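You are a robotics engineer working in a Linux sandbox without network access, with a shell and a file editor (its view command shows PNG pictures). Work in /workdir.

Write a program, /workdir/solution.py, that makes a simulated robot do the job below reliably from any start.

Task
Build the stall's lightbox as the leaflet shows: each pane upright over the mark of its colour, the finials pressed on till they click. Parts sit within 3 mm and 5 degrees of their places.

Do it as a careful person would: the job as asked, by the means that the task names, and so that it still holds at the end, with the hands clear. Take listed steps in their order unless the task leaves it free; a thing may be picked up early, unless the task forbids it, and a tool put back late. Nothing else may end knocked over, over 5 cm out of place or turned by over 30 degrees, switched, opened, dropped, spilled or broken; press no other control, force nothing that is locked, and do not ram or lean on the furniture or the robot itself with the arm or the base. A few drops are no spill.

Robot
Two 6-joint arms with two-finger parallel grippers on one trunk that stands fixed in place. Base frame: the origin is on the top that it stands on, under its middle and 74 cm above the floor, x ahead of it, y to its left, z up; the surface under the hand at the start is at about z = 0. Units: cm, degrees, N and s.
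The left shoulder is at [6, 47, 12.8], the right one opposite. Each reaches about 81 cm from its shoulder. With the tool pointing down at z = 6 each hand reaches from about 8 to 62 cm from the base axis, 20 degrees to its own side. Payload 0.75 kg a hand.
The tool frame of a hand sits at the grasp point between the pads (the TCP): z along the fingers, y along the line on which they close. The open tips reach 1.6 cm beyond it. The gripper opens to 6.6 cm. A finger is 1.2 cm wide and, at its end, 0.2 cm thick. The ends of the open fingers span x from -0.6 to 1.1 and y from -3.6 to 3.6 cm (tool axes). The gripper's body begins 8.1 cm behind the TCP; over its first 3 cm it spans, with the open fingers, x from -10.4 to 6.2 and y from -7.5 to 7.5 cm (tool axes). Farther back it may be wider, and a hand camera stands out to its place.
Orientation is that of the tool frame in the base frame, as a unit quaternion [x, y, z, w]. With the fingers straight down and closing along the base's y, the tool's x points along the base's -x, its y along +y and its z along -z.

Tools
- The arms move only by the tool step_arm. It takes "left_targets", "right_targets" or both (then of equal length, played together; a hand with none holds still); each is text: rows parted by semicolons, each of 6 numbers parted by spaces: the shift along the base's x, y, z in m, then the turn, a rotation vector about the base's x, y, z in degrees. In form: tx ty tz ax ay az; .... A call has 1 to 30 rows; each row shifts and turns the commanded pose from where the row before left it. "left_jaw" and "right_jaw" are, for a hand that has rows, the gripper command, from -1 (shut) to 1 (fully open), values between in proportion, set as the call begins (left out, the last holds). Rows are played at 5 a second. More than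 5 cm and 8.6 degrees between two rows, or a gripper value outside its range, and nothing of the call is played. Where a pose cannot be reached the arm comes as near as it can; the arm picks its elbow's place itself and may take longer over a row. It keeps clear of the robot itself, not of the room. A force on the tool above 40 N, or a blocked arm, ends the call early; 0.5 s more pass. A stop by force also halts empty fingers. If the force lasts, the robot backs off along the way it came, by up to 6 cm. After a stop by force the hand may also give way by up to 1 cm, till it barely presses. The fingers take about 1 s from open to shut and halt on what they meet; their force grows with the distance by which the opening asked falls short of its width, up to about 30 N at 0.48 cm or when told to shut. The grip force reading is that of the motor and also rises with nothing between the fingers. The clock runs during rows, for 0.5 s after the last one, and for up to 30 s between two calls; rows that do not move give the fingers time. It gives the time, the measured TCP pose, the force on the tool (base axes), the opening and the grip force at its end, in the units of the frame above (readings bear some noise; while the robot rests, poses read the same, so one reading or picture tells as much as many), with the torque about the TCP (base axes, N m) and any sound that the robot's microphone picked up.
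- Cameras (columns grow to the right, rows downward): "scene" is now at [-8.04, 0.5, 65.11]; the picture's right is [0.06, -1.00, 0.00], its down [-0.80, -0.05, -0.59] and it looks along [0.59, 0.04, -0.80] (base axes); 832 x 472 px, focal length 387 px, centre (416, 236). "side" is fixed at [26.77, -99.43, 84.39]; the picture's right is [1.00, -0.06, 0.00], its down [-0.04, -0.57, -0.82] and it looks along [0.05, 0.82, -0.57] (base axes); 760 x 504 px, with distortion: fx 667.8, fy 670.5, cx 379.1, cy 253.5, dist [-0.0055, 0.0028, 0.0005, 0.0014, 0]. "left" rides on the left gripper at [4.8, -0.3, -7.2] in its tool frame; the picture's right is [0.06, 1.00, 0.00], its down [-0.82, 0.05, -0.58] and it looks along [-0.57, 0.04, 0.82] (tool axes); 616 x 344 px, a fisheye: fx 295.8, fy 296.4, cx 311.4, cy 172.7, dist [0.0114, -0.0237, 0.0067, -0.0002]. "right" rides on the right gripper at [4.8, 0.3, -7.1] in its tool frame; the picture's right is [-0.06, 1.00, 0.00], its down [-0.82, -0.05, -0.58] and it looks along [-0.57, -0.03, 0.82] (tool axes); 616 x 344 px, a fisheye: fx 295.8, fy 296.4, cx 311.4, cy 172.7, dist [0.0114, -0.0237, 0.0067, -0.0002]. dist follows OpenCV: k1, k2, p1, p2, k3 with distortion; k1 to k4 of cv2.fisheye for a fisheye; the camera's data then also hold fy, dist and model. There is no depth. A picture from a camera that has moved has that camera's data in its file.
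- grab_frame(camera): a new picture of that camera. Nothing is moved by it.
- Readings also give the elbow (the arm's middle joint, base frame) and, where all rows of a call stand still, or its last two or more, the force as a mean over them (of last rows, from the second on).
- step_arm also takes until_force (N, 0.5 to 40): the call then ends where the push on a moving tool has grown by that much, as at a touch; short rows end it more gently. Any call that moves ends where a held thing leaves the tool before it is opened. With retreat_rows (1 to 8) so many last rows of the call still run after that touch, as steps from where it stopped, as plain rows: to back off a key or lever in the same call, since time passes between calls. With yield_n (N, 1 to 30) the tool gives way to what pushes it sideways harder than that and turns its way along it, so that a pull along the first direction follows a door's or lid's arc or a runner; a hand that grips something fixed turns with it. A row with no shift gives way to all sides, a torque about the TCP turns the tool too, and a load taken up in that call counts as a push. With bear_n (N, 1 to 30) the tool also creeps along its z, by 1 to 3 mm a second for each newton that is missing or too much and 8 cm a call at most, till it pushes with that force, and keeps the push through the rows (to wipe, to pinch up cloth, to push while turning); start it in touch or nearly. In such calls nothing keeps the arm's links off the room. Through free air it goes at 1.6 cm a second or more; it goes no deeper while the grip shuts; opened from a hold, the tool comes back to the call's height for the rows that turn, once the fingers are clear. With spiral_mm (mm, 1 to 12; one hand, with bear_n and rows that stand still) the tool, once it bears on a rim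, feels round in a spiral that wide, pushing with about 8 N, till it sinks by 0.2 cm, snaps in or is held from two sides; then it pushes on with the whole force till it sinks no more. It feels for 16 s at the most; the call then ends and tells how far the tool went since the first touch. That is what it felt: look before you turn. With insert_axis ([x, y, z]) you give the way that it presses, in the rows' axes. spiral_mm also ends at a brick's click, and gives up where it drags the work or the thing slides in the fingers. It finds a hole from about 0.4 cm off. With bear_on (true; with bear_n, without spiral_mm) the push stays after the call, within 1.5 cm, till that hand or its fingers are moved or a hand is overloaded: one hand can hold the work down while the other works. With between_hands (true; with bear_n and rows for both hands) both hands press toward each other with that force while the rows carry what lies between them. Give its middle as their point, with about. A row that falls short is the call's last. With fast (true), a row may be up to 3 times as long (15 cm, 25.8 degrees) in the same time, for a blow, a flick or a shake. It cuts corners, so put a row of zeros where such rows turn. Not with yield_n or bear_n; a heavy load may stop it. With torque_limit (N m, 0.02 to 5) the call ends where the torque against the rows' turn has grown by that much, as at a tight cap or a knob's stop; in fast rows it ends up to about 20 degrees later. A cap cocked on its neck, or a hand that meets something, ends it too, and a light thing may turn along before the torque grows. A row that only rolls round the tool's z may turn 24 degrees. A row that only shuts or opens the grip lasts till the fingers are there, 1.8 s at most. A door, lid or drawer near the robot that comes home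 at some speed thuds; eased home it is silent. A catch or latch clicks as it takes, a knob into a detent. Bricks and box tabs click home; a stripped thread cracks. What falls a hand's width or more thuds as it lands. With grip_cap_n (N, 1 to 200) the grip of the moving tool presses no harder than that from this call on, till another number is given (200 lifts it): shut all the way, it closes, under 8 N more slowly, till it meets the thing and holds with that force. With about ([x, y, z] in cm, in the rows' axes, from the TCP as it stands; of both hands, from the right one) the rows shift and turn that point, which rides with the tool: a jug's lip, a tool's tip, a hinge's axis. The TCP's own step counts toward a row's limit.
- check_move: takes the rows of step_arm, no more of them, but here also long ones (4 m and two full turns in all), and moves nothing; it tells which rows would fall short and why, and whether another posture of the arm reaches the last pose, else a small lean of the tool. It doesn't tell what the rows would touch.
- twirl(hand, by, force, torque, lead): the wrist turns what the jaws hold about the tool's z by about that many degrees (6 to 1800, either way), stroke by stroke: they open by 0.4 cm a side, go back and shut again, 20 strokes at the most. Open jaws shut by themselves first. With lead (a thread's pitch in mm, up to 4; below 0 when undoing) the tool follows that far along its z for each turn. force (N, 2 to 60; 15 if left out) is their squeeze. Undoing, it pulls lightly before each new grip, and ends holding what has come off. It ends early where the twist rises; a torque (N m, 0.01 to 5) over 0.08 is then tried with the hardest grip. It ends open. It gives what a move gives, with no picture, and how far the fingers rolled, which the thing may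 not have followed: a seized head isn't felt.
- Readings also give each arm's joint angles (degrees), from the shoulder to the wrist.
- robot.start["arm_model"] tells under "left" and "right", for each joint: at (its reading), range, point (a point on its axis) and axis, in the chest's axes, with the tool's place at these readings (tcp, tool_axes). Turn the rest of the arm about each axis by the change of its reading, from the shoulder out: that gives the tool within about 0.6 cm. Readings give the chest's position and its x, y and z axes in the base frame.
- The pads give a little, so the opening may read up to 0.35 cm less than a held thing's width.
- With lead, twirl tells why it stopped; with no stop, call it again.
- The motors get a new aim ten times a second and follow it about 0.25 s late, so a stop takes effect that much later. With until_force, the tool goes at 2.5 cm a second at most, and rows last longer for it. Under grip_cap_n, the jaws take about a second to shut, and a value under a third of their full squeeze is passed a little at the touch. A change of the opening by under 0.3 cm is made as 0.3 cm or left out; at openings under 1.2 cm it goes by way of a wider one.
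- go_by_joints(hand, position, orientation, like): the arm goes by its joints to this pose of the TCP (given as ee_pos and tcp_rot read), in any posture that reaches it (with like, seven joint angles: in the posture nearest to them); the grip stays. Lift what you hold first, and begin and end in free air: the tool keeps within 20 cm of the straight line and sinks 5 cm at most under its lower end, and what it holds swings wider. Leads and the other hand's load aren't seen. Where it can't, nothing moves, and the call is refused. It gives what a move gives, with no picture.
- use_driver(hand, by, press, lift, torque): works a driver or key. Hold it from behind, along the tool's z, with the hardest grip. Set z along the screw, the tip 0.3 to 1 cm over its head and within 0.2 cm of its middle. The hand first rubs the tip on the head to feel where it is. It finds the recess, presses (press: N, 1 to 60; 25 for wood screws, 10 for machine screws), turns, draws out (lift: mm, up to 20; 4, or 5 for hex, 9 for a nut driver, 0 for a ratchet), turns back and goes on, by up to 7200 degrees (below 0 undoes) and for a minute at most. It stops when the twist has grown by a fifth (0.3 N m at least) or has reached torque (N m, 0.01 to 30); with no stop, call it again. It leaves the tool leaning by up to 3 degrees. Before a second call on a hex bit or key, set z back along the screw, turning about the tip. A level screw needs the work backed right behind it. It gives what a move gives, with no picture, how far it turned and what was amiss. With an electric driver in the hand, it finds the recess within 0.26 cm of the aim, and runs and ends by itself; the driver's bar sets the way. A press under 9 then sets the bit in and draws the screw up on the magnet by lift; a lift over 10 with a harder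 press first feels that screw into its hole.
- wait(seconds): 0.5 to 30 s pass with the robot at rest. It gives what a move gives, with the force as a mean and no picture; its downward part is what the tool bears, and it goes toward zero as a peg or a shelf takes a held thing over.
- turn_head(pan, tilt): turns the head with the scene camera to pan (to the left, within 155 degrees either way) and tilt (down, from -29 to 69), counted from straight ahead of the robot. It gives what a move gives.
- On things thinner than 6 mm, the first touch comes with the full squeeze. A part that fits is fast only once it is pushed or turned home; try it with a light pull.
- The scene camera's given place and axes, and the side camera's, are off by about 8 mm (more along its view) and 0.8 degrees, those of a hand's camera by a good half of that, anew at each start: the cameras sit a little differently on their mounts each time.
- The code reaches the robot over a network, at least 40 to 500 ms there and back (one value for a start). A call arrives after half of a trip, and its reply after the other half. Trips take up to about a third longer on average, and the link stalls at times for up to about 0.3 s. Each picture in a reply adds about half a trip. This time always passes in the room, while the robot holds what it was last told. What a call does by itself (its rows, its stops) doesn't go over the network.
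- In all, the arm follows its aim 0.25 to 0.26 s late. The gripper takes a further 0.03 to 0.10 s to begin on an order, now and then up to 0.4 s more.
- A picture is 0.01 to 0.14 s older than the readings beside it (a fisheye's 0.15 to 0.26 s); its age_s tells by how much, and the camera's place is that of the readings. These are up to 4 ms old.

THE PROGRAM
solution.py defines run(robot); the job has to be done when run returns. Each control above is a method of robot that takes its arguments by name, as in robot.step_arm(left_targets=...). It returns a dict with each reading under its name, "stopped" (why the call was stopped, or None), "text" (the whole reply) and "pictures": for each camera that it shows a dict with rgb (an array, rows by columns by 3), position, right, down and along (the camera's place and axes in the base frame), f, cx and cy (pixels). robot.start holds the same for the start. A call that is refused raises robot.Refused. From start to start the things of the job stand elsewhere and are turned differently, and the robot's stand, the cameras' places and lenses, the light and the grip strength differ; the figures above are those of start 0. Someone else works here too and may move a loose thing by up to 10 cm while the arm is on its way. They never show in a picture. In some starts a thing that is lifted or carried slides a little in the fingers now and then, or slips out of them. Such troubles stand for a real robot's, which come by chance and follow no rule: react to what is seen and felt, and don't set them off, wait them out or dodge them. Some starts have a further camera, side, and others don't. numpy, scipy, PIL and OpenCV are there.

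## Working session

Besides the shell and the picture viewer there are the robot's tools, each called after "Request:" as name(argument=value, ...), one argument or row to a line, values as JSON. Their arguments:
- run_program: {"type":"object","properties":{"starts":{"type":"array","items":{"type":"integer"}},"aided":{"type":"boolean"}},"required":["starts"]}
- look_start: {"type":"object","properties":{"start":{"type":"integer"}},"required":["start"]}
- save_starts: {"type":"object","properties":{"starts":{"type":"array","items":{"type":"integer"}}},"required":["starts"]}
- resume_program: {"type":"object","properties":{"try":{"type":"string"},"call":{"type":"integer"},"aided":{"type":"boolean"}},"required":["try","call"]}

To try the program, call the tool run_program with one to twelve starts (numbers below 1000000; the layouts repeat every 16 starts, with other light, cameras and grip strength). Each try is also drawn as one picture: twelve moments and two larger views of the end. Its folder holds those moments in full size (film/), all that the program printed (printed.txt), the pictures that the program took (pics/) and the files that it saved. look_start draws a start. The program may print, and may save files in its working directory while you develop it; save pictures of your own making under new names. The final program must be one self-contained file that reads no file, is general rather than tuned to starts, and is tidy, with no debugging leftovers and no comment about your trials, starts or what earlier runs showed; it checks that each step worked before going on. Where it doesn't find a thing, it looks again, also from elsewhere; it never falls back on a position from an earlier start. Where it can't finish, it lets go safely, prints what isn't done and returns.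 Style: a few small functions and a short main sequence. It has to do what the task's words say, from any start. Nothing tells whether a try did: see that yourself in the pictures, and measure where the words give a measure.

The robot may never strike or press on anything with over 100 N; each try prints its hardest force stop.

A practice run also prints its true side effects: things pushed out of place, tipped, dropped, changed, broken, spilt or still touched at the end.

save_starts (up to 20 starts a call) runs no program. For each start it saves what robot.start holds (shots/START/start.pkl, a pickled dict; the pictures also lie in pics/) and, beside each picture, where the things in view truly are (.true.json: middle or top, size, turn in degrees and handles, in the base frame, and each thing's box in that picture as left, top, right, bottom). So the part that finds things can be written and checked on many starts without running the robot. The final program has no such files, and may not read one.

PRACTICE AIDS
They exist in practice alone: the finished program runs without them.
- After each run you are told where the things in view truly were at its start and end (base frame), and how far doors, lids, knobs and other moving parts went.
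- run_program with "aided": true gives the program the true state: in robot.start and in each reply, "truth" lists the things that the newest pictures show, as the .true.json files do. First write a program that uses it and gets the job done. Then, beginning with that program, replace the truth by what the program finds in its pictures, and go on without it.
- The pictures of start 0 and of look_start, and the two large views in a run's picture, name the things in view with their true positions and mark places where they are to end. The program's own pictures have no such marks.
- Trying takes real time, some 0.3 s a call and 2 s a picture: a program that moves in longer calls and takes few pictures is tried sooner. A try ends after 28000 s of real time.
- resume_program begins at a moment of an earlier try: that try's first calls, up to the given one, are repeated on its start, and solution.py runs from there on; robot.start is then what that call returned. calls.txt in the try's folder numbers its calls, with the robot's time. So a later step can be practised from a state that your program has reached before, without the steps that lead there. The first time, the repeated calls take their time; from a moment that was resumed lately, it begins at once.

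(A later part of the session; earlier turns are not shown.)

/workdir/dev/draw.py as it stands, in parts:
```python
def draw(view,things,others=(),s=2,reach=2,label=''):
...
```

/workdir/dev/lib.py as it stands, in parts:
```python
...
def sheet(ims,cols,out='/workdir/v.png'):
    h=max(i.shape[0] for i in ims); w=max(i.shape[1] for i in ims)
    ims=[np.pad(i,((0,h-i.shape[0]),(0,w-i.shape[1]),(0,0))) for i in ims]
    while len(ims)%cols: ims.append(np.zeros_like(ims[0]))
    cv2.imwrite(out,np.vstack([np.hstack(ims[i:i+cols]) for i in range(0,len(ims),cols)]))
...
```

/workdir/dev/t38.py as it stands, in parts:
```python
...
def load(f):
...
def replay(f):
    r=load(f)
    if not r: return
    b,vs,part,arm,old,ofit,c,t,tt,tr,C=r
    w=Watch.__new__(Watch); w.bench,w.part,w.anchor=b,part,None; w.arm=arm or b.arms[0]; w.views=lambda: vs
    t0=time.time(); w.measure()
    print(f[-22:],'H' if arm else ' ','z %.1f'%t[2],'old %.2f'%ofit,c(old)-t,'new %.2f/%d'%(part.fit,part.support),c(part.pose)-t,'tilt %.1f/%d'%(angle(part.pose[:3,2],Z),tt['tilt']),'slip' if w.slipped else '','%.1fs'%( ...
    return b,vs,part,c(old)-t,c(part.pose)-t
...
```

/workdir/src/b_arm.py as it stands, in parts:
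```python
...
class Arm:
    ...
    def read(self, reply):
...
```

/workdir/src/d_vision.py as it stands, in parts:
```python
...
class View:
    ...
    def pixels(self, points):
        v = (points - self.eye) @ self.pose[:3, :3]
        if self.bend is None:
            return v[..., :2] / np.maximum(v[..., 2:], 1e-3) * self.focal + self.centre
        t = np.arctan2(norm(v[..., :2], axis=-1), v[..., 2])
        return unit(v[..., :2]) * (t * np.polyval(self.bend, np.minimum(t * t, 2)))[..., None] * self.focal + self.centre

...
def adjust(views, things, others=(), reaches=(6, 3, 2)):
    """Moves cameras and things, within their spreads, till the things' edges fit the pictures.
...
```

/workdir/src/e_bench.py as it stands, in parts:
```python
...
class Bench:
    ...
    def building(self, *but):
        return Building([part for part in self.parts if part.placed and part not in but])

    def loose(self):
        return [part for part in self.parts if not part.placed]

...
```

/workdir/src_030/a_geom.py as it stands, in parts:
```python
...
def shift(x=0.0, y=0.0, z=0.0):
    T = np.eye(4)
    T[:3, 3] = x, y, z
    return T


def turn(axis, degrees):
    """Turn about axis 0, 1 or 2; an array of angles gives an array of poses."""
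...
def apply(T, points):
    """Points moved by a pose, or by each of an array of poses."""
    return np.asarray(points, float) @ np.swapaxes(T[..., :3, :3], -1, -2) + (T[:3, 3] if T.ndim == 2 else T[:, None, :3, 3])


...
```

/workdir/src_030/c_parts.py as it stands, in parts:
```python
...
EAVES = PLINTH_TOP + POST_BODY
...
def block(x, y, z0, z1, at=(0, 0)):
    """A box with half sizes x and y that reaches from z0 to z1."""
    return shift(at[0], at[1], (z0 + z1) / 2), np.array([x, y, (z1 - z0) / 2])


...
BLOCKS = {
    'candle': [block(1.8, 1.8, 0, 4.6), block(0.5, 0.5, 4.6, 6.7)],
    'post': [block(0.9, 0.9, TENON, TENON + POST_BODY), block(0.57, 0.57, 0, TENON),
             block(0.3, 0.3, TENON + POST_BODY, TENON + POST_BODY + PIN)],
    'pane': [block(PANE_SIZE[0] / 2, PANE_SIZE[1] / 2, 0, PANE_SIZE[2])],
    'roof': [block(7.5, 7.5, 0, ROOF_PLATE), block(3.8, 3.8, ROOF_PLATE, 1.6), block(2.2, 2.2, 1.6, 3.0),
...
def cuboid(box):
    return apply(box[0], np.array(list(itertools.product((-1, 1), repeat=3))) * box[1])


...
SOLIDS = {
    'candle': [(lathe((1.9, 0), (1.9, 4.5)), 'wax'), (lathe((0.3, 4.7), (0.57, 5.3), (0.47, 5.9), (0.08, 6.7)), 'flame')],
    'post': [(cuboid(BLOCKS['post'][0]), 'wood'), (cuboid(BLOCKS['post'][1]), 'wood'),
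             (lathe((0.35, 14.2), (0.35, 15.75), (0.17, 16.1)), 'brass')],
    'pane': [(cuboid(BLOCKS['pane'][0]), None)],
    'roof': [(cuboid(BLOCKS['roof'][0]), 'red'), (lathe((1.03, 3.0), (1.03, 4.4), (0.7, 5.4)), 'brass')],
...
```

```bash
cd /workdir && cat dev/full.py dev/dbg.py dev/lib.py dev/dry.py dev/draw.py dev/t38.py
```

```text
_choose,_recover,_fill,_find,_stock,_grooves,_put_in,_splay,_bear=choose,recover,fill,find,take_stock,find_grooves,put_in,splay,bear_down
def choose(bench,places):
    t0=time.process_time(); p=_choose(bench,places); T=p.goal@p.grasp
    print('JOB #%d %s %s'%(bench.robot.n,p.part,p.part.pose[:3,3]),p.arm.name,'giver' if p.giver else '','setdown' if p.place is None else '','held' if any(a.held for a in bench.arms) else '','cost %.1f z %.1f tilt %+.0f az %.0f early %d t=%.0f cpu %.0f'%(p.cost,p.grasp[2,3],angle(T[:3,2],-Z)*np.sign(T[2,0]),heading(T[:3,2]),p.early,bench.robot.t,time.process_time()-t0),flush=True)
    return p
def recover(bench):
    import traceback
    print('   in','/'.join(f.name for f in traceback.extract_tb(sys.exc_info()[2])[1:]),'#%d'%bench.robot.n,[(a.name,a.gap,str(a.held)) for a in bench.arms],flush=True); _recover(bench)
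def take_stock(bench):
    keep(bench,'step',DBG['marks'],DBG['step'],sys._getframe(1).f_locals['places']); _stock(bench)
def find(views,kind,colour,others):
    p=_find(views,kind,colour,others); b=DBG['bench']
    if DBG.get('seen')!=b.robot.n: DBG['seen']=b.robot.n; keep(b,'tour',[light(v) for v in views],b.robot.start.get('truth'))
    print('   found',kind,colour,p and '%.2f'%merit(p),p and (true_near(b,p) if b.robot.truth else p.pose[:3,3])); return p
def find_grooves(bench,views,post):
    n=len(views); _grooves(bench,views,post); print('   grooves',len(views)-n,true_near(bench,post) if bench.robot.truth else heading(post.pose[:,0]))
def put_in(bench,plan):
    _put_in(bench,plan); print('DONE',plan.part,gap_between(plan.goal,plan.part.pose),tru(bench,plan.part) if bench.robot.truth else '','t=%.0f'%bench.robot.t,flush=True)
def splay(bench,plan):
    s=_splay(bench,plan); print('   splay %.2f'%s); return s
def bear_down(arm):
    c=arm.clicks; _bear(arm); print('   pressed',arm.name,arm.force,arm.clicks-c)
RESUME=None
LAST=99
WATCH=3600
def run(robot):
    watchdog(WATCH); t0=time.time()
    if RESUME: bench,(marks,first,places)=resume(robot,RESUME); DBG['bench']=bench
    else:
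        bench=DBG['bench']=begin(robot); first=0; places=None
    try:
        if not RESUME: marks=get_bearings(bench); print(marks,'t=%.0f'%bench.robot.t)
        for k,step in list(enumerate(leaflet(marks)))[first:LAST]:
            DBG['marks'],DBG['step']=marks,k
            fill(bench,places if places and k==first else step)
        print('The lightbox is built.')
    except Trouble as trouble: print('Gave up:',trouble)
    stand_back(bench); print('END t=%.0f real %.0f cpu %.0f'%(bench.robot.t,time.time()-t0,time.process_time()))


# ======== practice-only helpers
import pickle, time, faulthandler, threading, os, sys
np.set_printoptions(suppress=True,linewidth=200,precision=2)
def watchdog(seconds):
    def bark():
        print('WATCHDOG', flush=True); faulthandler.dump_traceback(file=sys.stdout); sys.stdout.flush()
        import _thread; _thread.interrupt_main()
        k=threading.Timer(20, lambda: os._exit(3)); k.daemon=True; k.start()
    t = threading.Timer(seconds, bark); t.daemon = True; t.start(); return t
class Spy:
    def __init__(s,robot): s.r=robot; s.start=robot.start; s.Refused=robot.Refused; s.last=robot.start; s.n=0; s.truth=robot.start.get('truth'); s.t=0; s.log=[]
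    def __getattr__(s,k):
        if k=='C': return None
        f=getattr(s.r,k)
        def g(**a):
            r=f(**a); s.n+=1; s.truth=r.get('truth',s.truth); s.t=r.get('time_s',s.t)
            if 'time_s' in r:
                s.last=r
                extra=[l for l in r['text'].split('\n') if not l.startswith(('time_s','left_','right_','chest','head','left joints','right joints'))]
                if extra or r['stopped']: print('   #%d t=%.0f'%(s.n,s.t),r['stopped'] or '',extra)
            return r
        return g
def true_things(bench,name):
    tr=bench.robot.truth; C=np.array(bench.robot.C)
    return [(np.array(t['centre'])-[C[0],C[1],0],t['yaw'],t['tilt']) for t in tr if name in t['name']]
def true_near(bench,part):
    c=apply(part.pose,[0,0,{'post':8.05,'pane':6.25,'roof':2.7,'finial':1.3,'candle':3.35}[part.kind]])
    L=true_things(bench,part.kind)
    if not L: return 'no truth'
    t=min(L,key=lambda t:norm(t[0]-c))
    return '%s true %s yaw %d tilt %d | est-true %s yaw %.1f tilt %.1f'%(part,t[0],t[1],t[2],c-t[0],heading(part.pose[:,0]),angle(part.pose[:3,2],Z))
def snap(bench,view,things,label='',s=1.5):
    bench.snaps=getattr(bench,'snaps',0)+1
    cv2.imwrite('s%03d_%s.jpg'%(bench.snaps,label.replace(' ','_')),draw(view,things,[bench.plinth]+bench.parts,s=s,label='%d %s'%(bench.snaps,label)),[cv2.IMWRITE_JPEG_QUALITY,88])
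class Pk(pickle.Pickler):
    def persistent_id(s,o):
        if isinstance(o,type) and o.__module__=='<run_path>': return o.__name__
        if isinstance(o,Spy): return 'None'
        if isinstance(o,np.ndarray) and o.dtype==np.float32 and o.ndim==3: return 'blank'
def keep(bench,label,*objs):
    bench.kept=getattr(bench,'kept',0)+1
    with open('k%03d_%s_c%d.pkl'%(bench.kept,label,bench.robot.n),'wb') as f: Pk(f).dump((bench,bench.robot.truth,getattr(bench.robot,'C',None),objs))
def truth_parts(bench):
    out=[]
    for t in bench.robot.start['truth']:
        k=t['name'].split()[-1]
        if k not in BLOCKS: continue
        c=np.array(t['centre'])-[bench.robot.C[0],bench.robot.C[1],0]
        if k=='finial': T=shift(*c)@turn(2,t['yaw']-90)@turn(1,90)@shift(z=-1.3)
        else: T=shift(*c)@turn(2,t['yaw']+(90 if k=='pane' else 0))@shift(z=-t['size'][2]/2)
        out.append(Part(k,T,t['name'].split()[0] if k=='pane' else None))
    return out
def begin(robot):
    spy=Spy(robot); bench=Bench(spy)
    if spy.truth: spy.C=[t for t in spy.truth if 'plinth' in t['name']][0]['centre']
    return bench
class Upk(pickle.Unpickler):
    def persistent_load(s,n): return None if n=='None' else np.zeros((344,616,3),'f4') if n=='blank' else globals()[n]
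def resume(robot,path):
    bench,truth,C,objs=Upk(open(path,'rb')).load()
    spy=Spy(robot); spy.C=C; spy.truth=spy.truth or truth; spy.n=int(path.split('_c')[-1][:-4]); bench.robot=spy
    for a in bench.arms:
        a.robot=spy
        if getattr(a,'open_view',None) is None: a.open_view=View(pickle.load(open('/workdir/shots/0/start.pkl','rb'))['pictures'][a.name],a.tool()@a.mount(),np.ones(6),a); a.open_view.cover_fingers(a.mount(),OPEN)
    return bench,objs
def tru(bench,part):
    c=apply(part.pose,[0,0,{'post':8.05,'pane':6.25,'roof':2.7,'finial':1.3,'candle':3.35}[part.kind]])
    return min(true_things(bench,part.kind),key=lambda t:norm(t[0]-c))
_adjust=adjust; DBG=dict(bench=None,tag='',snap=True)
class PkV(Pk):
    pass
def light(v):
    v=copy.copy(v); v.maps={}; return v
def adjust(views,things,others=(),reaches=(6,3,2)):
    b=DBG['bench']; real=[t for t in things if isinstance(t,Part)]
    if b is None or not real or sys._getframe(1).f_code.co_name not in ('sight','measure'): return _adjust(views,things,others,reaches)
    before=[t.pose for t in list(views)+list(things)]; _adjust(views,things,others,reaches); p=real[0]
    who=sys._getframe(2).f_code.co_name; b.snaps=getattr(b,'snaps',0)+1
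    print(' [%d] #%d %s %s fit %.2f/%d moved %s'%(b.snaps,b.robot.n,who,true_near(b,p) if b.robot.truth else '%s at %s'%(p,p.pose[:3,3]),p.fit,p.support,gap_between(before[len(views)+list(things).index(p)],p.pose)))
    ims=[draw(v,things,[b.plinth]+b.parts,s=1,label='%d %s %s'%(b.snaps,who,v.arm.name if v.arm else 'scene'))[:344,:616] for v in views]
    cv2.imwrite('s%03d_%s.jpg'%(b.snaps,p.kind),np.hstack(ims),[cv2.IMWRITE_JPEG_QUALITY,85])
    vs=[light(v) for v in views]
    for v,T in zip(vs,before): v.fitted=v.pose; v.pose=T
    with open('v%03d_%s.pkl'%(b.snaps,p.kind),'wb') as f: Pk(f).dump((b,b.robot.truth,getattr(b.robot,'C',None) if b.robot.truth else None,(vs,list(things),before[len(views):])))
_vinit=View.__init__
def vinit(self,picture,pose,spread,arm=None):
    _vinit(self,picture,pose,spread,arm); b=DBG['bench']
    if b: self.tag='%03d_%s'%(b.robot.n+1,arm.name if arm else 'scene')
View.__init__=vinit
def _pid(s,o):
    if isinstance(o,type) and o.__module__=='<run_path>': return o.__name__
    if isinstance(o,Spy): return 'None'
    if isinstance(o,np.ndarray) and o.dtype==np.float32 and o.ndim>=2 and o.size>1e5: return 'blank'
Pk.persistent_id=_pid
import glob,pickle,json,sys,os,time
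exec(''.join(open(f).read() for f in sorted(glob.glob('/workdir/src/*.py'))))
np.set_printoptions(suppress=True,linewidth=170,precision=2)
exec(open('/workdir/dev/draw.py').read())
def loadpic(f):
    d=json.load(open(f[:-4]+'.json')); d['rgb']=cv2.imread(f)[:,:,::-1].copy(); return d
def sheet(ims,cols,out='/workdir/v.png'):
    h=max(i.shape[0] for i in ims); w=max(i.shape[1] for i in ims)
    ims=[np.pad(i,((0,h-i.shape[0]),(0,w-i.shape[1]),(0,0))) for i in ims]
    while len(ims)%cols: ims.append(np.zeros_like(ims[0]))
    cv2.imwrite(out,np.vstack([np.hstack(ims[i:i+cols]) for i in range(0,len(ims),cols)]))
def nominal(h):
    sd=SIDES[h]; r=unit(np.array([0.06*sd,0.998,0])); a=np.array([-0.574,0.0345*sd,0.818]); a=unit(a-r*(r@a))
    M=shift(4.75,-0.29*sd,-7.09); M[:3,:3]=np.column_stack([r,np.cross(a,r),a]); return M

class Upk(pickle.Unpickler):
    def persistent_load(s,n): return None if n=='None' else np.zeros((344,616,3),'f4') if n=='blank' else globals()[n]
def unkeep(f): return Upk(open(f,'rb')).load()
def true_parts(tr,C):
    out=[]
    for t in tr:
        k=t['name'].split()[-1]
        if k not in BLOCKS: continue
        c=np.array(t['centre'])-[C[0],C[1],0]
        if k=='finial' or (k=='candle' and t['tilt']>60): T=shift(*c)@turn(2,t['yaw']-90)@turn(1,90)@shift(z=-1.3 if k=='finial' else -3.35)
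        else: T=shift(*c)@turn(2,t['yaw']+(90 if k=='pane' else 0))@shift(z=-t['size'][2]/2)
        out.append(Part(k,T,t['name'].split()[0] if k=='pane' else None))
    return out
def ideal(s):
    st=pickle.load(open('/workdir/shots/%d/start.pkl'%s,'rb')); tr={}
    for f in glob.glob('/workdir/shots/%d/pics/*.true.json'%s):
        for t in json.load(open(f))['things']: tr[(t['name'],tuple(t.get('centre',())))]=t
    tr=list(tr.values())
    class R:
        start=st
        def grab_frame(s,camera): return st
    b=Bench(R()); C=[t for t in tr if 'plinth' in t['name']][0]['centre']; b.head=shift(-C[0],-C[1])
    for a in b.arms: a.base=b.head
    b.parts=true_parts(tr,C); return b,C
def tours():
    for f in sorted(glob.glob('/workdir/runs/0[23]*/k*tour*.pkl')):
        b,tr,C,(views,tr0)=unkeep(f)
        for v in views: v.rgb=np.float32(v.rgb); v.maps={}
        yield f.split('/')[3][4:],b,views,true_parts(tr0,C)
def picfile(folder,tag):
    grabs=[int(l.split()[0]) for l in open(folder+'/calls.txt') if 'grab_frame' in l]
    pics=[f for f in sorted(glob.glob(folder+'/pics/*.png'),key=lambda f:int(f.split('/')[-1].split('_')[0])) if '/000_' not in f]
    n=int(tag.split('_')[0])-1; f=pics[grabs.index(n)-len(grabs)]
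    assert f.endswith(tag.split('_')[1]+'.png'),(f,tag); return f
def revive(views,folder):
    for v in views:
        w=View(loadpic(picfile(folder,v.tag)),v.pose,v.spread); v.rgb=w.rgb; v.maps={}
    return views
def vload(f):
    b,tr,C,(vs,things,before)=unkeep(f); revive(vs,os.path.dirname(f)); return b,tr,C,vs,things,before
# kinematic dry run: arms go exactly where told, vision is stubbed
exec(open('/workdir/dev/lib.py').read())
import traceback
ROWS=[0]; B=[None]
def play(self,postures,opening=None,**o):
    postures=np.array(postures)
    if (slack(postures)<-3).any(): raise Trouble('out of reach')
    ROWS[0]+=len(postures)+2.5+1.5
    self.q=self.aim=np.array(postures[-1],float)
    if self.held: self.held.pose=self.tool()@self.grip
    if opening is not None: self.gap=opening if opening>0 else WIDTH[B[0].cur.kind]-0.1
Arm.play=play
FRICTION=FRICTION*0
def sight(bench,arm,part): bench.cur=part
def measure(self):
    self.move_on(self.pairs[self.station]); return True
Watch.measure=measure
def bear_down(arm):
    for a in B[0].arms: a.clicks+=1
def take_stock(b): pass
_choose=choose; out=[]
def choose(b,places):
    p=_choose(b,places); T=p.goal@p.grasp
    out.append('%s%s%s %.1f/%d%s'%(str(p.part)[:3],'>' if p.giver else '_' if p.place is None else ' ',p.arm.name[0].upper(),p.cost,angle(T[:3,2],-Z),'e%d'%p.early if p.early else '')); return p
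_recover=recover
def recover(b):
    out.append('!!'+str(sys.exc_info()[1])+' @'+'/'.join(f.name for f in traceback.extract_tb(sys.exc_info()[2])[1:])); _recover(b)
def dry(s):
    b,C=ideal(s); B[0]=b; ROWS[0]=0; out.clear(); t0=time.time(); st=b.robot.start
    b.fixtures=[(part.pose @ HOLDERS[part.kind][0], HOLDERS[part.kind][1]) for part in b.parts if part.kind in HOLDERS]
    for a in b.arms:
        a.q=a.aim=b.rest_posture(a); a.gap=OPEN
        a.open_view=View(st['pictures'][a.name],a.tool()@a.mount(),np.ones(6),a); a.open_view.cover_fingers(a.mount(),OPEN)
    try:
        for g in leaflet(('yellow','pink','green','orange')): fill(b,g)
    except Trouble as t: out.append('GAVE UP')
    _print(s,'y%d'%C[1],' | '.join(out),'cpu %.0fs robot %.0fs'%(time.time()-t0,ROWS[0]/5),flush=True)
    return b
_print=print
if __name__=='__main__':
    print=lambda *a,**k: None
    for s in map(int,sys.argv[1:]): dry(s)
def draw(view,things,others=(),s=2,reach=2,label=''):
    im=cv2.resize(np.uint8(np.clip(view.rgb[:,:,::-1]*0.9,0,1)**0.8*255),None,fx=s,fy=s,interpolation=cv2.INTER_CUBIC)
    al=list(things)+list(others)
    v0=view
    for t in things:
        view=v0.of(t)
        for pts,dirs,paint in outline(view,t,al):
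            for u in view.pixels(apply(t.pose,pts)): cv2.circle(im,tuple(np.int32(((u+0.5)*s-0.5)*16)),14,(255,0,255),-1,cv2.LINE_AA,4)
        pts,tg,n,_=trace(view,t,al,reach)
        if len(pts):
            u=view.pixels(apply(t.pose,pts)); ok=abs(((tg-u)*n).sum(1))<1.3
            for v in u[ok]: cv2.circle(im,tuple(np.int32(((v+0.5)*s-0.5)*16)),16,(255,255,0),-1,cv2.LINE_AA,4)
    if view.bend is not None and view.pose[2,1]>0: im=cv2.rotate(im,cv2.ROTATE_180)
    cv2.putText(im,label,(4,14),0,0.5,(0,255,255),1)
    return im
# replay measures with a rigid nominal building
exec(open('/workdir/dev/lib.py').read())
MID={'post':8.05,'pane':6.25,'roof':2.7,'finial':1.3,'candle':3.35}
def nominalise(b):
    for k,p in b.posts.items(): p.pose=CORNERS[k]
    for p in b.parts:
        if p.placed and p.kind in('roof','pane'):
            yaw=90*round(heading(p.pose[:,0])/90)
            p.pose=shift(z=EAVES) if p.kind=='roof' else shift(*(PITCH*np.round(p.pose[:2,3]/PITCH)),PLINTH_TOP)@turn(2,yaw)
def load(f):
    b,tr,C,vs,things,before=vload(f)
    if len(vs)<2 or not any(isinstance(t,Plinth) for t in things): return
    part=things[1]; old=part.pose; ofit=part.fit
    for t,T in zip(things,before): t.pose=T
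    nominalise(b)
    arm=[a for a in b.arms if a.held is part]
    if arm: part.pose=arm[0].tool()@arm[0].grip
    c=lambda T: apply(T,[0,0,MID[part.kind]])
    t=min([t for t in tr if part.kind in t['name']],key=lambda t:norm(np.array(t['centre'])-[C[0],C[1],0]-c(old)))
    return b,vs,part,arm[0] if arm else None,old,ofit,c,np.array(t['centre'])-[C[0],C[1],0],t,tr,C
def replay(f):
    r=load(f)
    if not r: return
    b,vs,part,arm,old,ofit,c,t,tt,tr,C=r
    w=Watch.__new__(Watch); w.bench,w.part,w.anchor=b,part,None; w.arm=arm or b.arms[0]; w.views=lambda: vs
    t0=time.time(); w.measure()
    print(f[-22:],'H' if arm else ' ','z %.1f'%t[2],'old %.2f'%ofit,c(old)-t,'new %.2f/%d'%(part.fit,part.support),c(part.pose)-t,'tilt %.1f/%d'%(angle(part.pose[:3,2],Z),tt['tilt']),'slip' if w.slipped else '','%.1fs'%(time.time()-t0),flush=True)
    return b,vs,part,c(old)-t,c(part.pose)-t
if __name__=='__main__':
    R=[]
    for g in sys.argv[1:]:
        for f in sorted(glob.glob('/workdir/runs/'+g)):
            r=replay(f)
            if r: R.append(r[3:])
    R=np.array(R); print('median old',np.median(abs(R[:,0]),0),'new',np.median(abs(R[:,1]),0),'p90 old',np.percentile(abs(R[:,0]),90,axis=0),'new',np.percentile(abs(R[:,1]),90,axis=0))
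```

```bash
cd /workdir && ls runs | tail -12 && ls runs/030_start50 | grep -v '^k' | tr '\n' ' ' | head -c 3000; echo; python3 - <<'E'
import json,glob
t=json.load(open(glob.glob('shots/0/pics/*scene*.true.json')[0]))
for x in t['things']:
    print({k:v for k,v in x.items() if k!='box'})
E
```

```text
028_start30
028_start31
029_start32
029_start34
029_start40
029_start41
030_start48
030_start49
030_start50
030_start52
030_start56
030_start57
calls.txt film film.png pics printed.txt s001_candle.jpg s002_candle.jpg s003_candle.jpg s004_candle.jpg s005_candle.jpg s006_post.jpg s007_post.jpg s008_post.jpg s009_post.jpg s010_post.jpg s011_post.jpg s012_post.jpg s013_post.jpg s014_post.jpg s015_post.jpg s016_post.jpg s017_post.jpg s018_post.jpg s019_post.jpg s020_post.jpg s021_post.jpg s022_post.jpg s023_post.jpg s024_post.jpg s025_post.jpg s026_pane.jpg s027_pane.jpg s028_pane.jpg s029_pane.jpg s030_pane.jpg s031_pane.jpg s032_pane.jpg s033_pane.jpg s034_pane.jpg s035_pane.jpg s036_pane.jpg s037_pane.jpg s038_pane.jpg s039_pane.jpg s040_pane.jpg s041_pane.jpg s042_pane.jpg s043_pane.jpg s044_pane.jpg s045_pane.jpg s046_pane.jpg s047_pane.jpg s048_pane.jpg s049_pane.jpg s050_pane.jpg s051_pane.jpg s052_pane.jpg s053_pane.jpg s054_pane.jpg s055_pane.jpg s056_pane.jpg s057_pane.jpg s058_roof.jpg s059_roof.jpg s060_roof.jpg s061_roof.jpg s062_roof.jpg s063_finial.jpg s064_finial.jpg s065_finial.jpg s066_finial.jpg s067_finial.jpg s068_finial.jpg s069_finial.jpg s070_finial.jpg s071_finial.jpg s072_finial.jpg s073_finial.jpg s074_finial.jpg s075_finial.jpg s076_finial.jpg s077_finial.jpg s078_finial.jpg s079_finial.jpg s080_finial.jpg s081_finial.jpg s082_finial.jpg s083_finial.jpg s084_finial.jpg s085_finial.jpg s086_finial.jpg s087_finial.jpg s088_finial.jpg s089_finial.jpg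 s090_finial.jpg s091_finial.jpg s092_finial.jpg solution.py v001_candle.pkl v002_candle.pkl v003_candle.pkl v004_candle.pkl v005_candle.pkl v006_post.pkl v007_post.pkl v008_post.pkl v009_post.pkl v010_post.pkl v011_post.pkl v012_post.pkl v013_post.pkl v014_post.pkl v015_post.pkl v016_post.pkl v017_post.pkl v018_post.pkl v019_post.pkl v020_post.pkl v021_post.pkl v022_post.pkl v023_post.pkl v024_post.pkl v025_post.pkl v026_pane.pkl v027_pane.pkl v028_pane.pkl v029_pane.pkl v030_pane.pkl v031_pane.pkl v032_pane.pkl v033_pane.pkl v034_pane.pkl v035_pane.pkl v036_pane.pkl v037_pane.pkl v038_pane.pkl v039_pane.pkl v040_pane.pkl v041_pane.pkl v042_pane.pkl v043_pane.pkl v044_pane.pkl v045_pane.pkl v046_pane.pkl v047_pane.pkl v048_pane.pkl v049_pane.pkl v050_pane.pkl v051_pane.pkl v052_pane.pkl v053_pane.pkl v054_pane.pkl v055_pane.pkl v056_pane.pkl v057_pane.pkl v058_roof.pkl v059_roof.pkl v060_roof.pkl v061_roof.pkl v062_roof.pkl v063_finial.pkl v064_finial.pkl v065_finial.pkl v066_finial.pkl v067_finial.pkl v068_finial.pkl v069_finial.pkl v070_finial.pkl v071_finial.pkl v072_finial.pkl v073_finial.pkl v074_finial.pkl v075_finial.pkl v076_finial.pkl v077_finial.pkl v078_finial.pkl v079_finial.pkl v080_finial.pkl v081_finial.pkl v082_finial.pkl v083_finial.pkl v084_finial.pkl v085_finial.pkl v086_finial.pkl v087_finial.pkl v088_finial.pkl v089_finial.pkl v090_finial.pkl v091_finial.pkl v092_finial.pkl 
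{'name': 'green lightbox pane', 'centre': [46.5, -30.5, 7.1], 'size': [10.0, 0.4, 12.5], 'yaw': -90.0, 'tilt': 2, 'foot_top_z': [0.8, 13.3]}
{'name': 'orange lightbox pane', 'centre': [35.0, -30.5, 7.1], 'size': [10.0, 0.4, 12.5], 'yaw': -90.0, 'tilt': 2, 'foot_top_z': [0.8, 13.3]}
{'name': 'yellow lightbox pane', 'centre': [35.0, -17.0, 7.1], 'size': [10.0, 0.4, 12.5], 'yaw': -90.0, 'tilt': 2, 'foot_top_z': [0.8, 13.3]}
{'name': 'pink lightbox pane', 'centre': [46.5, -17.0, 7.1], 'size': [10.0, 0.4, 12.5], 'yaw': -90.0, 'tilt': 2, 'foot_top_z': [0.8, 13.3]}
{'name': 'grooved post', 'centre': [45.3, 35.0, 9.0], 'size': [1.8, 1.8, 16.1], 'yaw': -180.0, 'tilt': 0, 'foot_top_z': [0.9, 17.0]}
{'name': 'grooved post', 'centre': [45.3, 29.0, 9.0], 'size': [1.8, 1.8, 16.1], 'yaw': 90.0, 'tilt': 0, 'foot_top_z': [0.9, 17.0]}
{'name': 'grooved post', 'centre': [45.3, 23.0, 9.0], 'size': [1.8, 1.8, 16.1], 'yaw': -180.0, 'tilt': 0, 'foot_top_z': [0.9, 17.0]}
{'name': 'grooved post', 'centre': [45.3, 17.0, 9.0], 'size': [1.8, 1.8, 16.1], 'yaw': 90.0, 'tilt': 0, 'foot_top_z': [0.9, 17.0]}
{'name': 'battery candle', 'centre': [24.9, -13.4, 4.2], 'size': [3.8, 3.8, 6.7], 'yaw': -102.0, 'tilt': 0, 'foot_top_z': [0.8, 7.5]}
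{'name': 'lightbox roof', 'centre': [32.4, 33.0, 3.5], 'size': [15.0, 15.0, 5.4], 'yaw': 78.0, 'tilt': 0, 'foot_top_z': [0.8, 6.2]}
{'name': 'brass finial', 'centre': [30.4, -8.9, 1.6], 'size': [1.7, 1.7, 2.6], 'yaw': 132.0, 'tilt': 89, 'foot_top_z': [0.8, 2.5]}
{'name': 'brass finial', 'centre': [22.4, 9.6, 1.6], 'size': [1.7, 1.7, 2.6], 'yaw': 58.0, 'tilt': 89, 'foot_top_z': [0.8, 2.5]}
{'name': 'brass finial', 'centre': [28.8, -21.8, 1.6], 'size': [1.7, 1.7, 2.6], 'yaw': 16.0, 'tilt': 89, 'foot_top_z': [0.8, 2.5]}
{'name': 'brass finial', 'centre': [30.0, -27.1, 1.6], 'size': [1.7, 1.7, 2.6], 'yaw': -136.0, 'tilt': 89, 'foot_top_z': [0.8, 2.5]}
{'name': 'lightbox plinth', 'centre': [36.8, 2.0, 2.8], 'size': [15.6, 15.6, 3.9], 'yaw': -90.0, 'tilt': 0, 'foot_top_z': [0.8, 4.7]}
{'name': 'lightbox board', 'centre': [36.8, 2.0, 1.5], 'size': [80.0, 32.0, 3.0], 'yaw': -90.0, 'tilt': 0, 'foot_top_z': [0.0, 3.0]}
```

```bash
cd /workdir && grep -n "finial\|roof" runs/030_start50/printed.txt | cut -c1-190 | sed -n 1,70p
```

```text
2:   found roof None 1.07 roof true [-5.1 35.8  3.5] yaw 59 tilt 0 | est-true [ 0.05 -0.06  0.02] yaw 149.2 tilt 0.4
12:   found finial None 1.19 finial true [-12.3 -27.5   1.6] yaw 38 tilt 89 | est-true [0.09 0.11 0.06] yaw -44.1 tilt 89.0
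13:   found finial None 1.14 finial true [ -7.8 -26.4   1.6] yaw -105 tilt 89 | est-true [0.07 0.13 0.03] yaw -159.6 tilt 89.2
14:   found finial None 1.04 finial true [-11.9   9.5   1.6] yaw 163 tilt 89 | est-true [ 0.14 -0.03  0.03] yaw -142.0 tilt 90.7
15:   found finial None 1.09 finial true [  4.9 -24.1   1.6] yaw 80 tilt 89 | est-true [-0.    0.14  0.08] yaw -52.5 tilt 89.2
112:JOB #560 roof [-5.06 35.73  0.82] left    cost 2.4 z 5.0 tilt -30 az -60 early 0 t=1095 cpu 0
113: [58] #562 seize roof true [-5.1 35.8  3.5] yaw 59 tilt 0 | est-true [-0.08  0.09 -0.03] yaw 149.0 tilt 0.2 fit 0.97/153 moved [-0.04  0.01 -0.02  0.19 -0.57  0.23]
114: [59] #574 measure_load roof true [-0.1  0.3 21.2] yaw 90 tilt 1 | est-true [ 0.13  0.18 -0.07] yaw -179.3 tilt 1.1 fit 0.76/270 moved [ 0.02  0.14 -0.08  0.3   0.17  0.72]
115: [60] #583 measure_load roof true [ 0.  -0.2 21.6] yaw 89 tilt 0 | est-true [ 0.04 -0.13 -0.09] yaw 178.8 tilt 0.4 fit 0.62/225 moved [-0.07 -0.12 -0.09  1.19  0.87 -0.37]
116: [61] #592 measure_load roof true [-0.1  0.1 20.6] yaw 89 tilt 0 | est-true [ 0.02  0.06 -0.  ] yaw 179.2 tilt 0.3 fit 0.77/273 moved [-0.02 -0.05 -0.08 -0.1  -0.02 -0.29]
117: [62] #601 put_in roof true [ 0.   0.  19.2] yaw 89 tilt 0 | est-true [-0.08 -0.06  0.27] yaw 179.4 tilt 0.5 fit 0.73/250 moved [-0.06 -0.01  0.24 -0.46 -0.04  0.04]
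118:DONE roof [-0.05 -0.07  0.27 -0.15 -0.46 -0.63] (array([ 0. ,  0. , 19.2]), 89.0, 0) t=1161
119:JOB #601 finial [  3.62 -23.71   1.66] right    cost 2.4 z 1.4 tilt +60 az 90 early 0 t=1161 cpu 1
120: [63] #603 seize finial true [  4.9 -23.7   1.6] yaw 80 tilt 89 | est-true [ 0.37 -0.7  -0.06] yaw -26.4 tilt 87.7 fit 0.92/34 moved [-0.06  0.01 -0.07  0.03  0.02 -0.39]
121:Setback: the finial is not in the fingers.
123:   found finial None 0.87 finial true [  0.3 -14.6   1.7] yaw 142 tilt 90 | est-true [ 0.04 -0.55 -0.06] yaw 13.6 tilt 89.2
124:JOB #635 finial [ -6.47 -26.61   1.61] right    cost 2.5 z 1.4 tilt +60 az 90 early 0 t=1234 cpu 1
125: [64] #637 seize finial true [ -7.8 -26.4   1.6] yaw -105 tilt 89 | est-true [ 0.94 -0.03  0.04] yaw 140.9 tilt 91.6 fit 0.88/28 moved [ 0.09 -0.02  0.    0.13  0.    0.48]
126:Setback: the finial is not quite where it seemed to be.
128:JOB #637 finial [ -8.12 -26.1    1.68] right    cost 2.2 z 2.1 tilt -60 az 90 early 0 t=1239 cpu 1
129: [65] #639 seize finial true [ -7.8 -26.4   1.6] yaw -105 tilt 89 | est-true [0.11 0.21 0.01] yaw -100.7 tilt 90.1 fit 0.97/35 moved [-0.    0.   -0.01  0.    0.06  0.03]
130:Setback: the finial is not quite where it seemed to be.
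132:JOB #639 finial [ -6.43 -26.5    1.61] right    cost 2.5 z 1.4 tilt +60 az 90 early 0 t=1244 cpu 1
133: [66] #641 seize finial true [ -7.8 -26.4   1.6] yaw -105 tilt 89 | est-true [0.24 0.15 0.04] yaw -16.8 tilt 91.0 fit 0.97/33 moved [-0.    0.    0.   -0.01 -0.01  0.19]
134: [67] #653 measure_load finial true [ 5.1 -5.3 21.1] yaw -170 tilt 1 | est-true [-0.07 -0.24  0.24] yaw 90.3 tilt 1.8 fit 0.75/54 moved [-0.   -0.16  0.08 -2.52  1.06 -0.29]
135: [68] #661 measure_load finial true [ 5.3 -5.6 19.7] yaw -170 tilt 1 | est-true [-0.15 -0.34  0.04] yaw 89.8 tilt 1.4 fit 0.59/41 moved [-0.11 -0.07 -0.15 -0.53 -1.6  -0.26]
136: [69] #672 measure_load finial true [ 5.5 -5.6 18.8] yaw -170 tilt 2 | est-true [-0.1  -0.28 -0.15] yaw 90.2 tilt 2.6 fit 0.57/31 moved [-0.11 -0.18 -0.05 -0.4   0.1   0.22]
137: [70] #681 put_in finial true [ 5.5 -5.5 18.7] yaw -157 tilt 0 | est-true [-0.01 -0.18  0.02] yaw 89.5 tilt 0.8 fit 0.48/40 moved [-0.03  0.   -0.07  0.92  0.86 -0.46]
138: [71] #684 press finial true [ 5.5 -5.5 18.7] yaw -157 tilt 0 | est-true [ 0.01 -0.37  0.02] yaw 90.9 tilt 0.8 fit 0.45/13 moved [-0.03  0.09 -0.   -0.16  0.03  0.24]
139:Setback: the finial is not where it was.
141:   found finial None 0.65 finial true [  0.3 -14.6   1.7] yaw 142 tilt 90 | est-true [ 7.84  7.54 -0.03] yaw 157.7 tilt 89.9
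142:   found finial None 0.60 finial true [  0.3 -14.6   1.7] yaw 142 tilt 90 | est-true [7.29 7.31 0.41] yaw 5.5 tilt 2.1
143:JOB #705 finial [-13.   -26.36   1.64] right    cost 1.8 z 1.6 tilt +50 az 70 early 0 t=1377 cpu 1
144: [72] #707 seize finial true [-12.3 -27.5   1.6] yaw 38 tilt 89 | est-true [ 0.16 -0.11  0.03] yaw -14.1 tilt 88.4 fit 0.97/30 moved [-0.02  0.02 -0.02 -0.08 -0.1  -0.03]
145: [73] #723 measure_load finial true [ 5.2 -5.6 21.4] yaw 159 tilt 1 | est-true [-0.06 -0.19  0.11] yaw 69.8 tilt 1.9 fit 0.60/43 moved [ 0.04 -0.04  0.11 -1.25 -0.04 -0.21]
146: [74] #733 measure_load finial true [ 5.1 -6.8 20. ] yaw 151 tilt 53 | est-true [0.07 0.47 0.03] yaw 69.6 tilt 1.2 fit 0.27/25 moved [-0.18 -0.22  0.1   0.11  1.19  0.11]
147: [75] #738 measure_load finial true [ 5.  -6.7 20. ] yaw 152 tilt 53 | est-true [ 0.27  0.66 -0.2 ] yaw 70.1 tilt 2.3 fit 0.29/30 moved [-0.03  0.02 -0.08  0.75  1.57  0.05]
148:Setback: the finial cannot be made out in the fingers.
149:   in put_in/put_in/insert/enter/measure_load #738 [('left', 6.6, 'None'), ('right', 1.58, 'finial')]
150:JOB #740 finial [ 4.89 -6.79 19.91] right   held cost 1.4 z 1.5 tilt +51 az 71 early 0 t=1446 cpu 1
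151: [76] #746 measure_load finial true [ 5.2 -5.7 21. ] yaw 151 tilt 51 | est-true [ 0.26 -0.05 -0.61] yaw 69.8 tilt 5.4 fit 0.33/26 moved [ 0.15 -0.21  0.02 -2.05 -0.53 -0.18]
152: [77] #750 measure_load finial true [ 5.2 -5.7 21. ] yaw 151 tilt 51 | est-true [ 0.28  0.   -0.75] yaw 70.0 tilt 6.5 fit 0.36/29 moved [ 0.06 -0.16 -0.06 -1.3   0.09 -0.13]
153:Setback: the finial cannot be made out in the fingers.
154:   in put_in/put_in/insert/enter/measure_load #750 [('left', 6.6, 'None'), ('right', 1.58, 'finial')]
155:JOB #751 finial [ 5.16 -5.72 19.76] right   held cost 1.4 z 1.5 tilt +51 az 71 early 0 t=1465 cpu 1
156: [78] #758 measure_load finial true [ 5.2 -5.6 21. ] yaw 151 tilt 51 | est-true [ 0.09 -0.12 -0.68] yaw 70.0 tilt 4.6 fit 0.35/26 moved [-0.03 -0.41  0.01 -2.72 -1.14 -0.02]
157: [79] #762 measure_load finial true [ 5.2 -5.6 21. ] yaw 151 tilt 51 | est-true [ 0.14 -0.24 -0.7 ] yaw 70.4 tilt 4.9 fit 0.40/30 moved [-0.04 -0.31 -0.04 -1.65 -0.33  0.34]
158:Setback: the finial cannot be made out in the fingers.
159:   in put_in/put_in/insert/enter/measure_load #762 [('left', 6.6, 'None'), ('right', 1.58, 'finial')]
160:JOB #763 finial [ 5.18 -5.67 19.77] right   held cost 1.4 z 1.5 tilt +51 az 71 early 0 t=1486 cpu 0
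161: [80] #770 measure_load finial true [ 5.3 -5.6 21. ] yaw 151 tilt 51 | est-true [-0.05 -0.29 -0.74] yaw 70.3 tilt 4.3 fit 0.33/25 moved [-0.07 -0.49 -0.04 -2.33  0.    0.21]
162: [81] #775 measure_load finial true [ 5.3 -5.6 21. ] yaw 151 tilt 51 | est-true [ 0.01 -0.18 -0.8 ] yaw 70.1 tilt 4.9 fit 0.41/32 moved [-0.12 -0.33 -0.05 -0.82  0.4  -0.04]
163: [82] #784 measure_load finial true [ 4.6 -8.7 20.3] yaw 152 tilt 55 | est-true [ 0.13 -0.02  0.03] yaw 69.7 tilt 8.2 fit 0.34/24 moved [-0.01 -0.14  0.11  0.54  3.21  0.6 ]
164: [83] #789 measure_load finial true [ 4.6 -8.7 20.2] yaw 152 tilt 55 | est-true [ 0.15 -0.07 -0.05] yaw 69.5 tilt 4.4 fit 0.33/23 moved [ 0.05 -0.17  0.08 -0.58  0.88 -0.14]
165:Setback: the finial cannot be made out in the fingers.
166:   in put_in/put_in/insert/enter/measure_load #789 [('left', 6.6, 'None'), ('right', 1.58, 'finial')]
167:JOB #791 finial [ 4.5  -8.84 19.34] right   held cost 0.9 z 2.3 tilt +54 az 91 early 0 t=1535 cpu 1
168: [84] #797 measure_load finial true [ 4.7 -5.3 21.5] yaw 172 tilt 54 | est-true [ 0.03  0.15 -0.54] yaw 90.2 tilt 2.2 fit 0.39/32 moved [-0.1  -0.17  0.02  0.89  0.45  0.02]
169: [85] #801 measure_load finial true [ 4.7 -5.3 21.5] yaw 172 tilt 54 | est-true [-0.18  0.34 -0.42] yaw 89.9 tilt 3.4 fit 0.44/34 moved [-0.25 -0.08  0.08  0.9  -0.92 -0.25]
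170: [86] #808 measure_load finial true [ 4.4 -9.3 20.3] yaw 173 tilt 57 | est-true [-0.2   0.16  0.09] yaw 90.0 tilt 4.4 fit 0.49/34 moved [-0.1  -0.18  0.03 -1.11  1.95  0.  ]
171: [87] #816 measure_load finial true [ 4.2 -9.5 19.9] yaw 172 tilt 53 | est-true [-0.15  0.09 -0.01] yaw 90.3 tilt 0.3 fit 0.52/33 moved [-0.11 -0.05 -0.04 -0.47 -0.11  0.16]
172: [88] #825 measure_load finial true [ 3.9 -9.5 18.7] yaw 172 tilt 53 | est-true [-0.42  0.02  0.11] yaw 90.4 tilt 3.0 fit 0.43/26 moved [-0.2  -0.1  -0.06  1.17 -0.37  0.63]
174: [89] #833 put_in finial true [ 5.5 -5.3 18.7] yaw -151 tilt 0 | est-true [-1.77 -3.8  -0.95] yaw 90.1 tilt 0.9 fit 0.38/15 moved [-0.04  0.12 -0.15 -0.25  0.34  0.05]
175: [90] #837 put_in finial true [ 5.5 -5.3 18.7] yaw -151 tilt 0 | est-true [-1.68 -3.71 -1.07] yaw 89.9 tilt 0.9 fit 0.30/14 moved [ 0.06  0.1  -0.15  0.43  0.13 -0.11]
176:Setback: the finial is not in its place.
178:   found finial None 1.01 finial true [  5.  -14.5   1.6] yaw 172 tilt 90 | est-true [-0.05 -0.47  0.05] yaw -94.3 tilt 91.0
179:JOB #859 finial [-12.15   8.24   1.64] left  setdown  cost 4.3 z 1.8 tilt -50 az 60 early 0 t=1657 cpu 24
180: [91] #861 seize finial true [-11.9   9.5   1.6] yaw 163 tilt 89 | est-true [-0.19 -0.93 -0.11] yaw 66.0 tilt 93.9 fit 0.97/29 moved [-0.02 -0.03 -0.04 -0.02 -0.03 -0.05]
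181:Setback: the finial is not quite where it seemed to be.
183:JOB #861 finial [-11.7    9.81   1.58] left  setdown  cost 4.3 z 0.6 tilt -50 az -120 early 0 t=1686 cpu 25
```

```bash
cd /workdir && cat > dev/t39.py <<'E'
exec(open('/workdir/dev/t38.py').read().split("if __name__")[0])
ims=[]
for f in sys.argv[1:]:
    b,vs,part,e0,e1=replay('/workdir/runs/'+f)
    for v in vs[:3]:
        u=v.pixels(apply(part.pose,[0,0,1.0])) if part.kind=='finial' else v.pixels(np.array([0,0,17.]))
        raw=cv2.resize(np.uint8(np.clip(v.rgb[:,:,::-1]*0.9,0,1)**0.8*255),None,fx=4,fy=4,interpolation=cv2.INTER_CUBIC)
        flip=v.pose[2,1]>0
        im=draw(v,[b.building(),part],b.loose(),s=4)
        if flip: im=cv2.rotate(im,cv2.ROTATE_180)
        for I in (raw,im):
            I=np.pad(I,((300,300),(300,300),(0,0))); x,y=np.int32(u*4)+300
            c=I[max(y-250,0):y+250,max(x-300,0):x+300]
            ims.append(cv2.rotate(c,cv2.ROTATE_180) if flip else c)
sheet(ims,2)
E
python3 dev/t39.py 030_start50/v070_finial.pkl
```

```text
tart50/v070_finial.pkl   z 18.7 old 0.48 [-0.01 -0.18  0.02] new 0.56/48 [ 0.07  0.19 -0.22] tilt 1.1/0  0.6s
```

View /workdir/v.png

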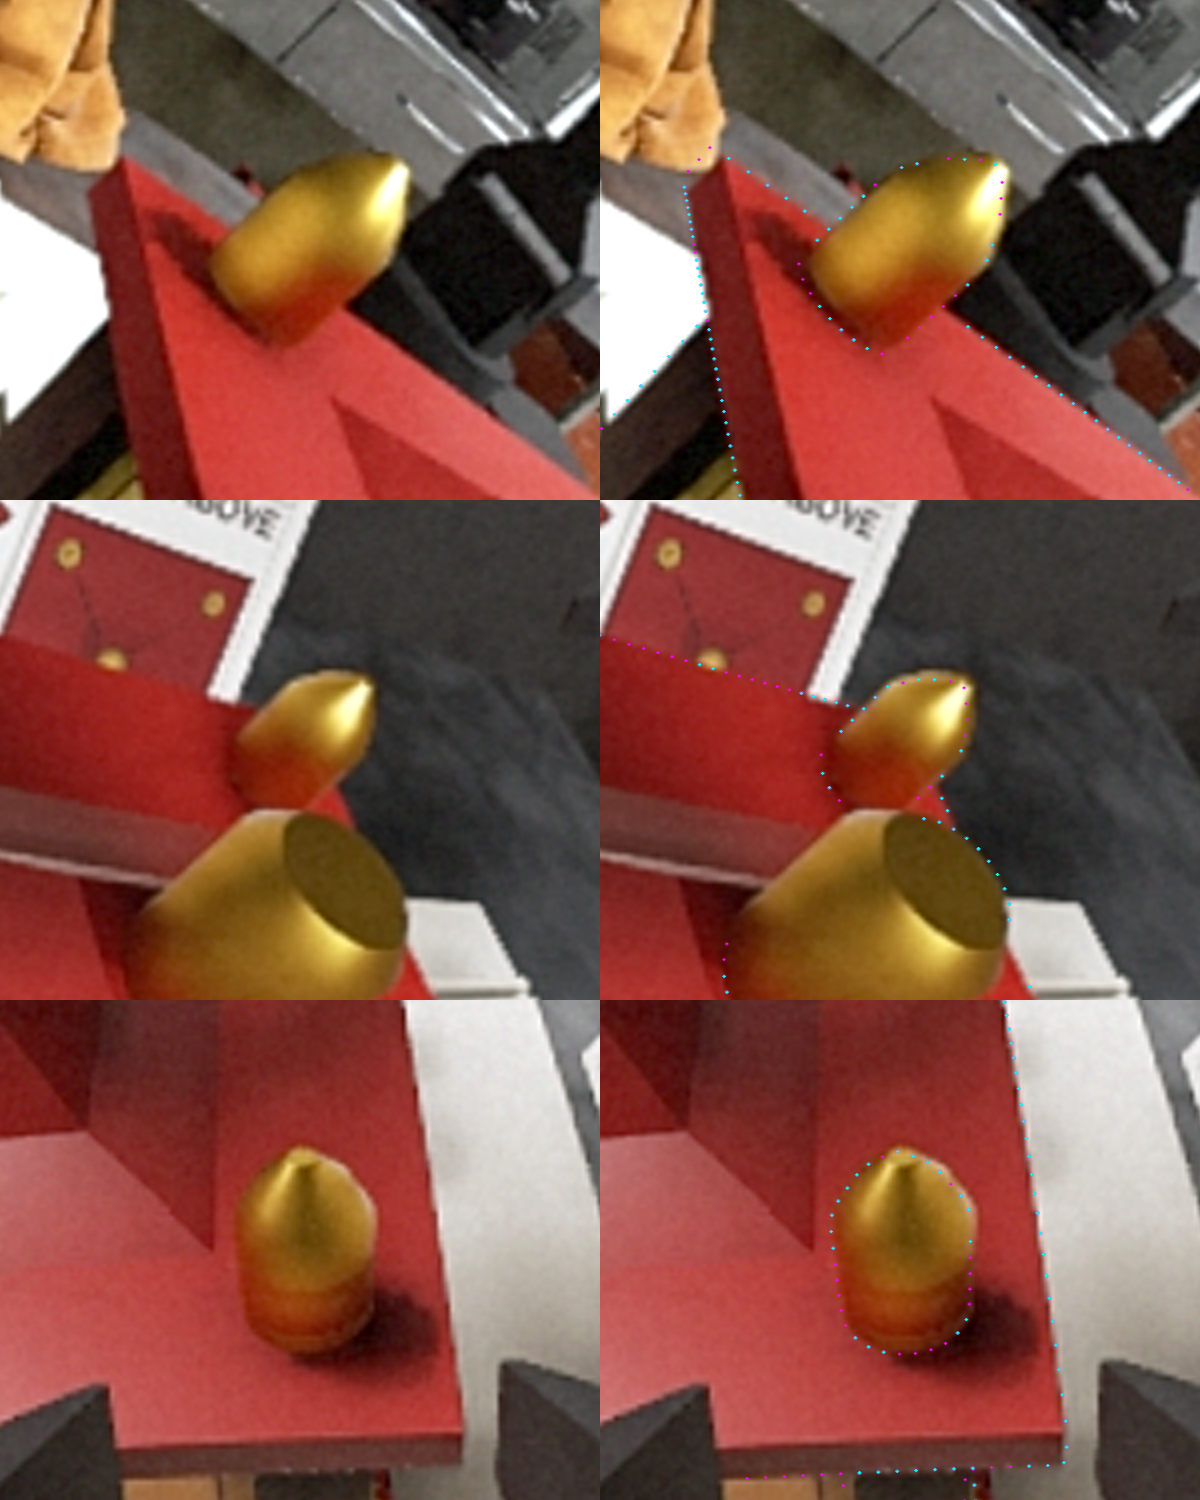

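```bash
cd /workdir && cat > dev/t40.py <<'E'
# fit the roof plate and finial profile: residuals by edge class
exec(open('/workdir/dev/t38.py').read().split("if __name__")[0])
files=sorted(glob.glob('/workdir/runs/030_start*/v*finial.pkl'))+sorted(glob.glob('/workdir/runs/030_start*/v*roof.pkl'))
data=[]
for f in files:
    r=load(f)
    if not r: continue
    b,vs,part,arm,old,ofit,c,t,tt,tr,C=r
    if part.kind=='roof':
        if arm or abs(t[2]-19.2)>0.05: continue
        part.placed=True; part.pose=shift(z=EAVES)
    elif tt['tilt']>5 or len([d for d in data if d[0]==f.split('/')[3]])>4: continue
    roof=[p for p in b.parts if p.kind=='roof'][0]
    rt=[x for x in tr if 'roof' in x['name']][0]; rc=np.array(rt['centre'])-[C[0],C[1],0]
    roof.pose=shift(rc[0],rc[1],EAVES)@turn(2,(rt['yaw']+45)%90-45)
    if part.kind=='finial': part.pose=shift(*t)@shift(z=-1.3)
    for v in vs: v.pose=v.fitted
    data.append((f.split('/')[3],b,vs,part,t,rt))
print(len(data),[ (d[0][-2:],d[5]['centre'][2],d[5]['yaw']) for d in data][::4])
def score(h,z0,z1):
    SOLIDS['roof'][0]=(cuboid(block(h,h,z0,z1)),'red'); BLOCKS['roof'][0]=block(h,h,z0,z1)
    tot=0; E=[]
    for _,b,vs,part,t,rt in data:
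        vs=[copy.copy(v) for v in vs]; B=b.building(); p=copy.copy(part); p.spread=np.r_[.3,.3,.3,2,2,2]
        adjust(vs,[B]+([p] if p.kind=='finial' else []),[x for x in b.loose() if x is not part],(6,4,2,1.5))
        tot+=B.support
        if p.kind=='finial': E.append(apply(p.pose,[0,0,1.3])-t)
        for v in vs: v.maps.clear()
    print(h,z0,z1,tot,np.median(E,0),np.median(np.abs(E),0),flush=True)
for a in [(7.5,0,.6),(7.4,0,.6),(7.3,0,.6),(7.5,0,.8),(7.4,0,.8),(7.4,0,.7),(7.5,.2,.8),(7.4,.2,.8),(7.4,.1,.7)]: score(*a)
E
timeout 560 python3 dev/t40.py
```

```text
24 [('49', 19.2, -90.0), ('49', 19.2, -90.0), ('50', 19.2, 89.0), ('52', 19.2, -89.0), ('57', 19.2, -90.0), ('49', 19.2, -90.0)]
7.5 0 0.6 6680.0 [-0.02 -0.04 -0.21] [0.06 0.11 0.21]
7.4 0 0.6 6309.0 [-0.05 -0.02 -0.19] [0.09 0.1  0.19]
7.3 0 0.6 5820.0 [-0.07 -0.01 -0.18] [0.09 0.11 0.18]
7.5 0 0.8 6805.0 [ 0.02 -0.1  -0.1 ] [0.05 0.14 0.1 ]
7.4 0 0.8 6780.0 [-0.02 -0.08 -0.09] [0.06 0.12 0.09]
7.4 0 0.7 6666.0 [-0.03 -0.03 -0.14] [0.08 0.1  0.14]
7.5 0.2 0.8 6748.0 [ 0.   -0.1  -0.04] [0.05 0.14 0.09]
7.4 0.2 0.8 6538.0 [-0.03 -0.06 -0.05] [0.08 0.09 0.08]
7.4 0.1 0.7 6526.0 [-0.04 -0.04 -0.14] [0.07 0.1  0.14]
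```

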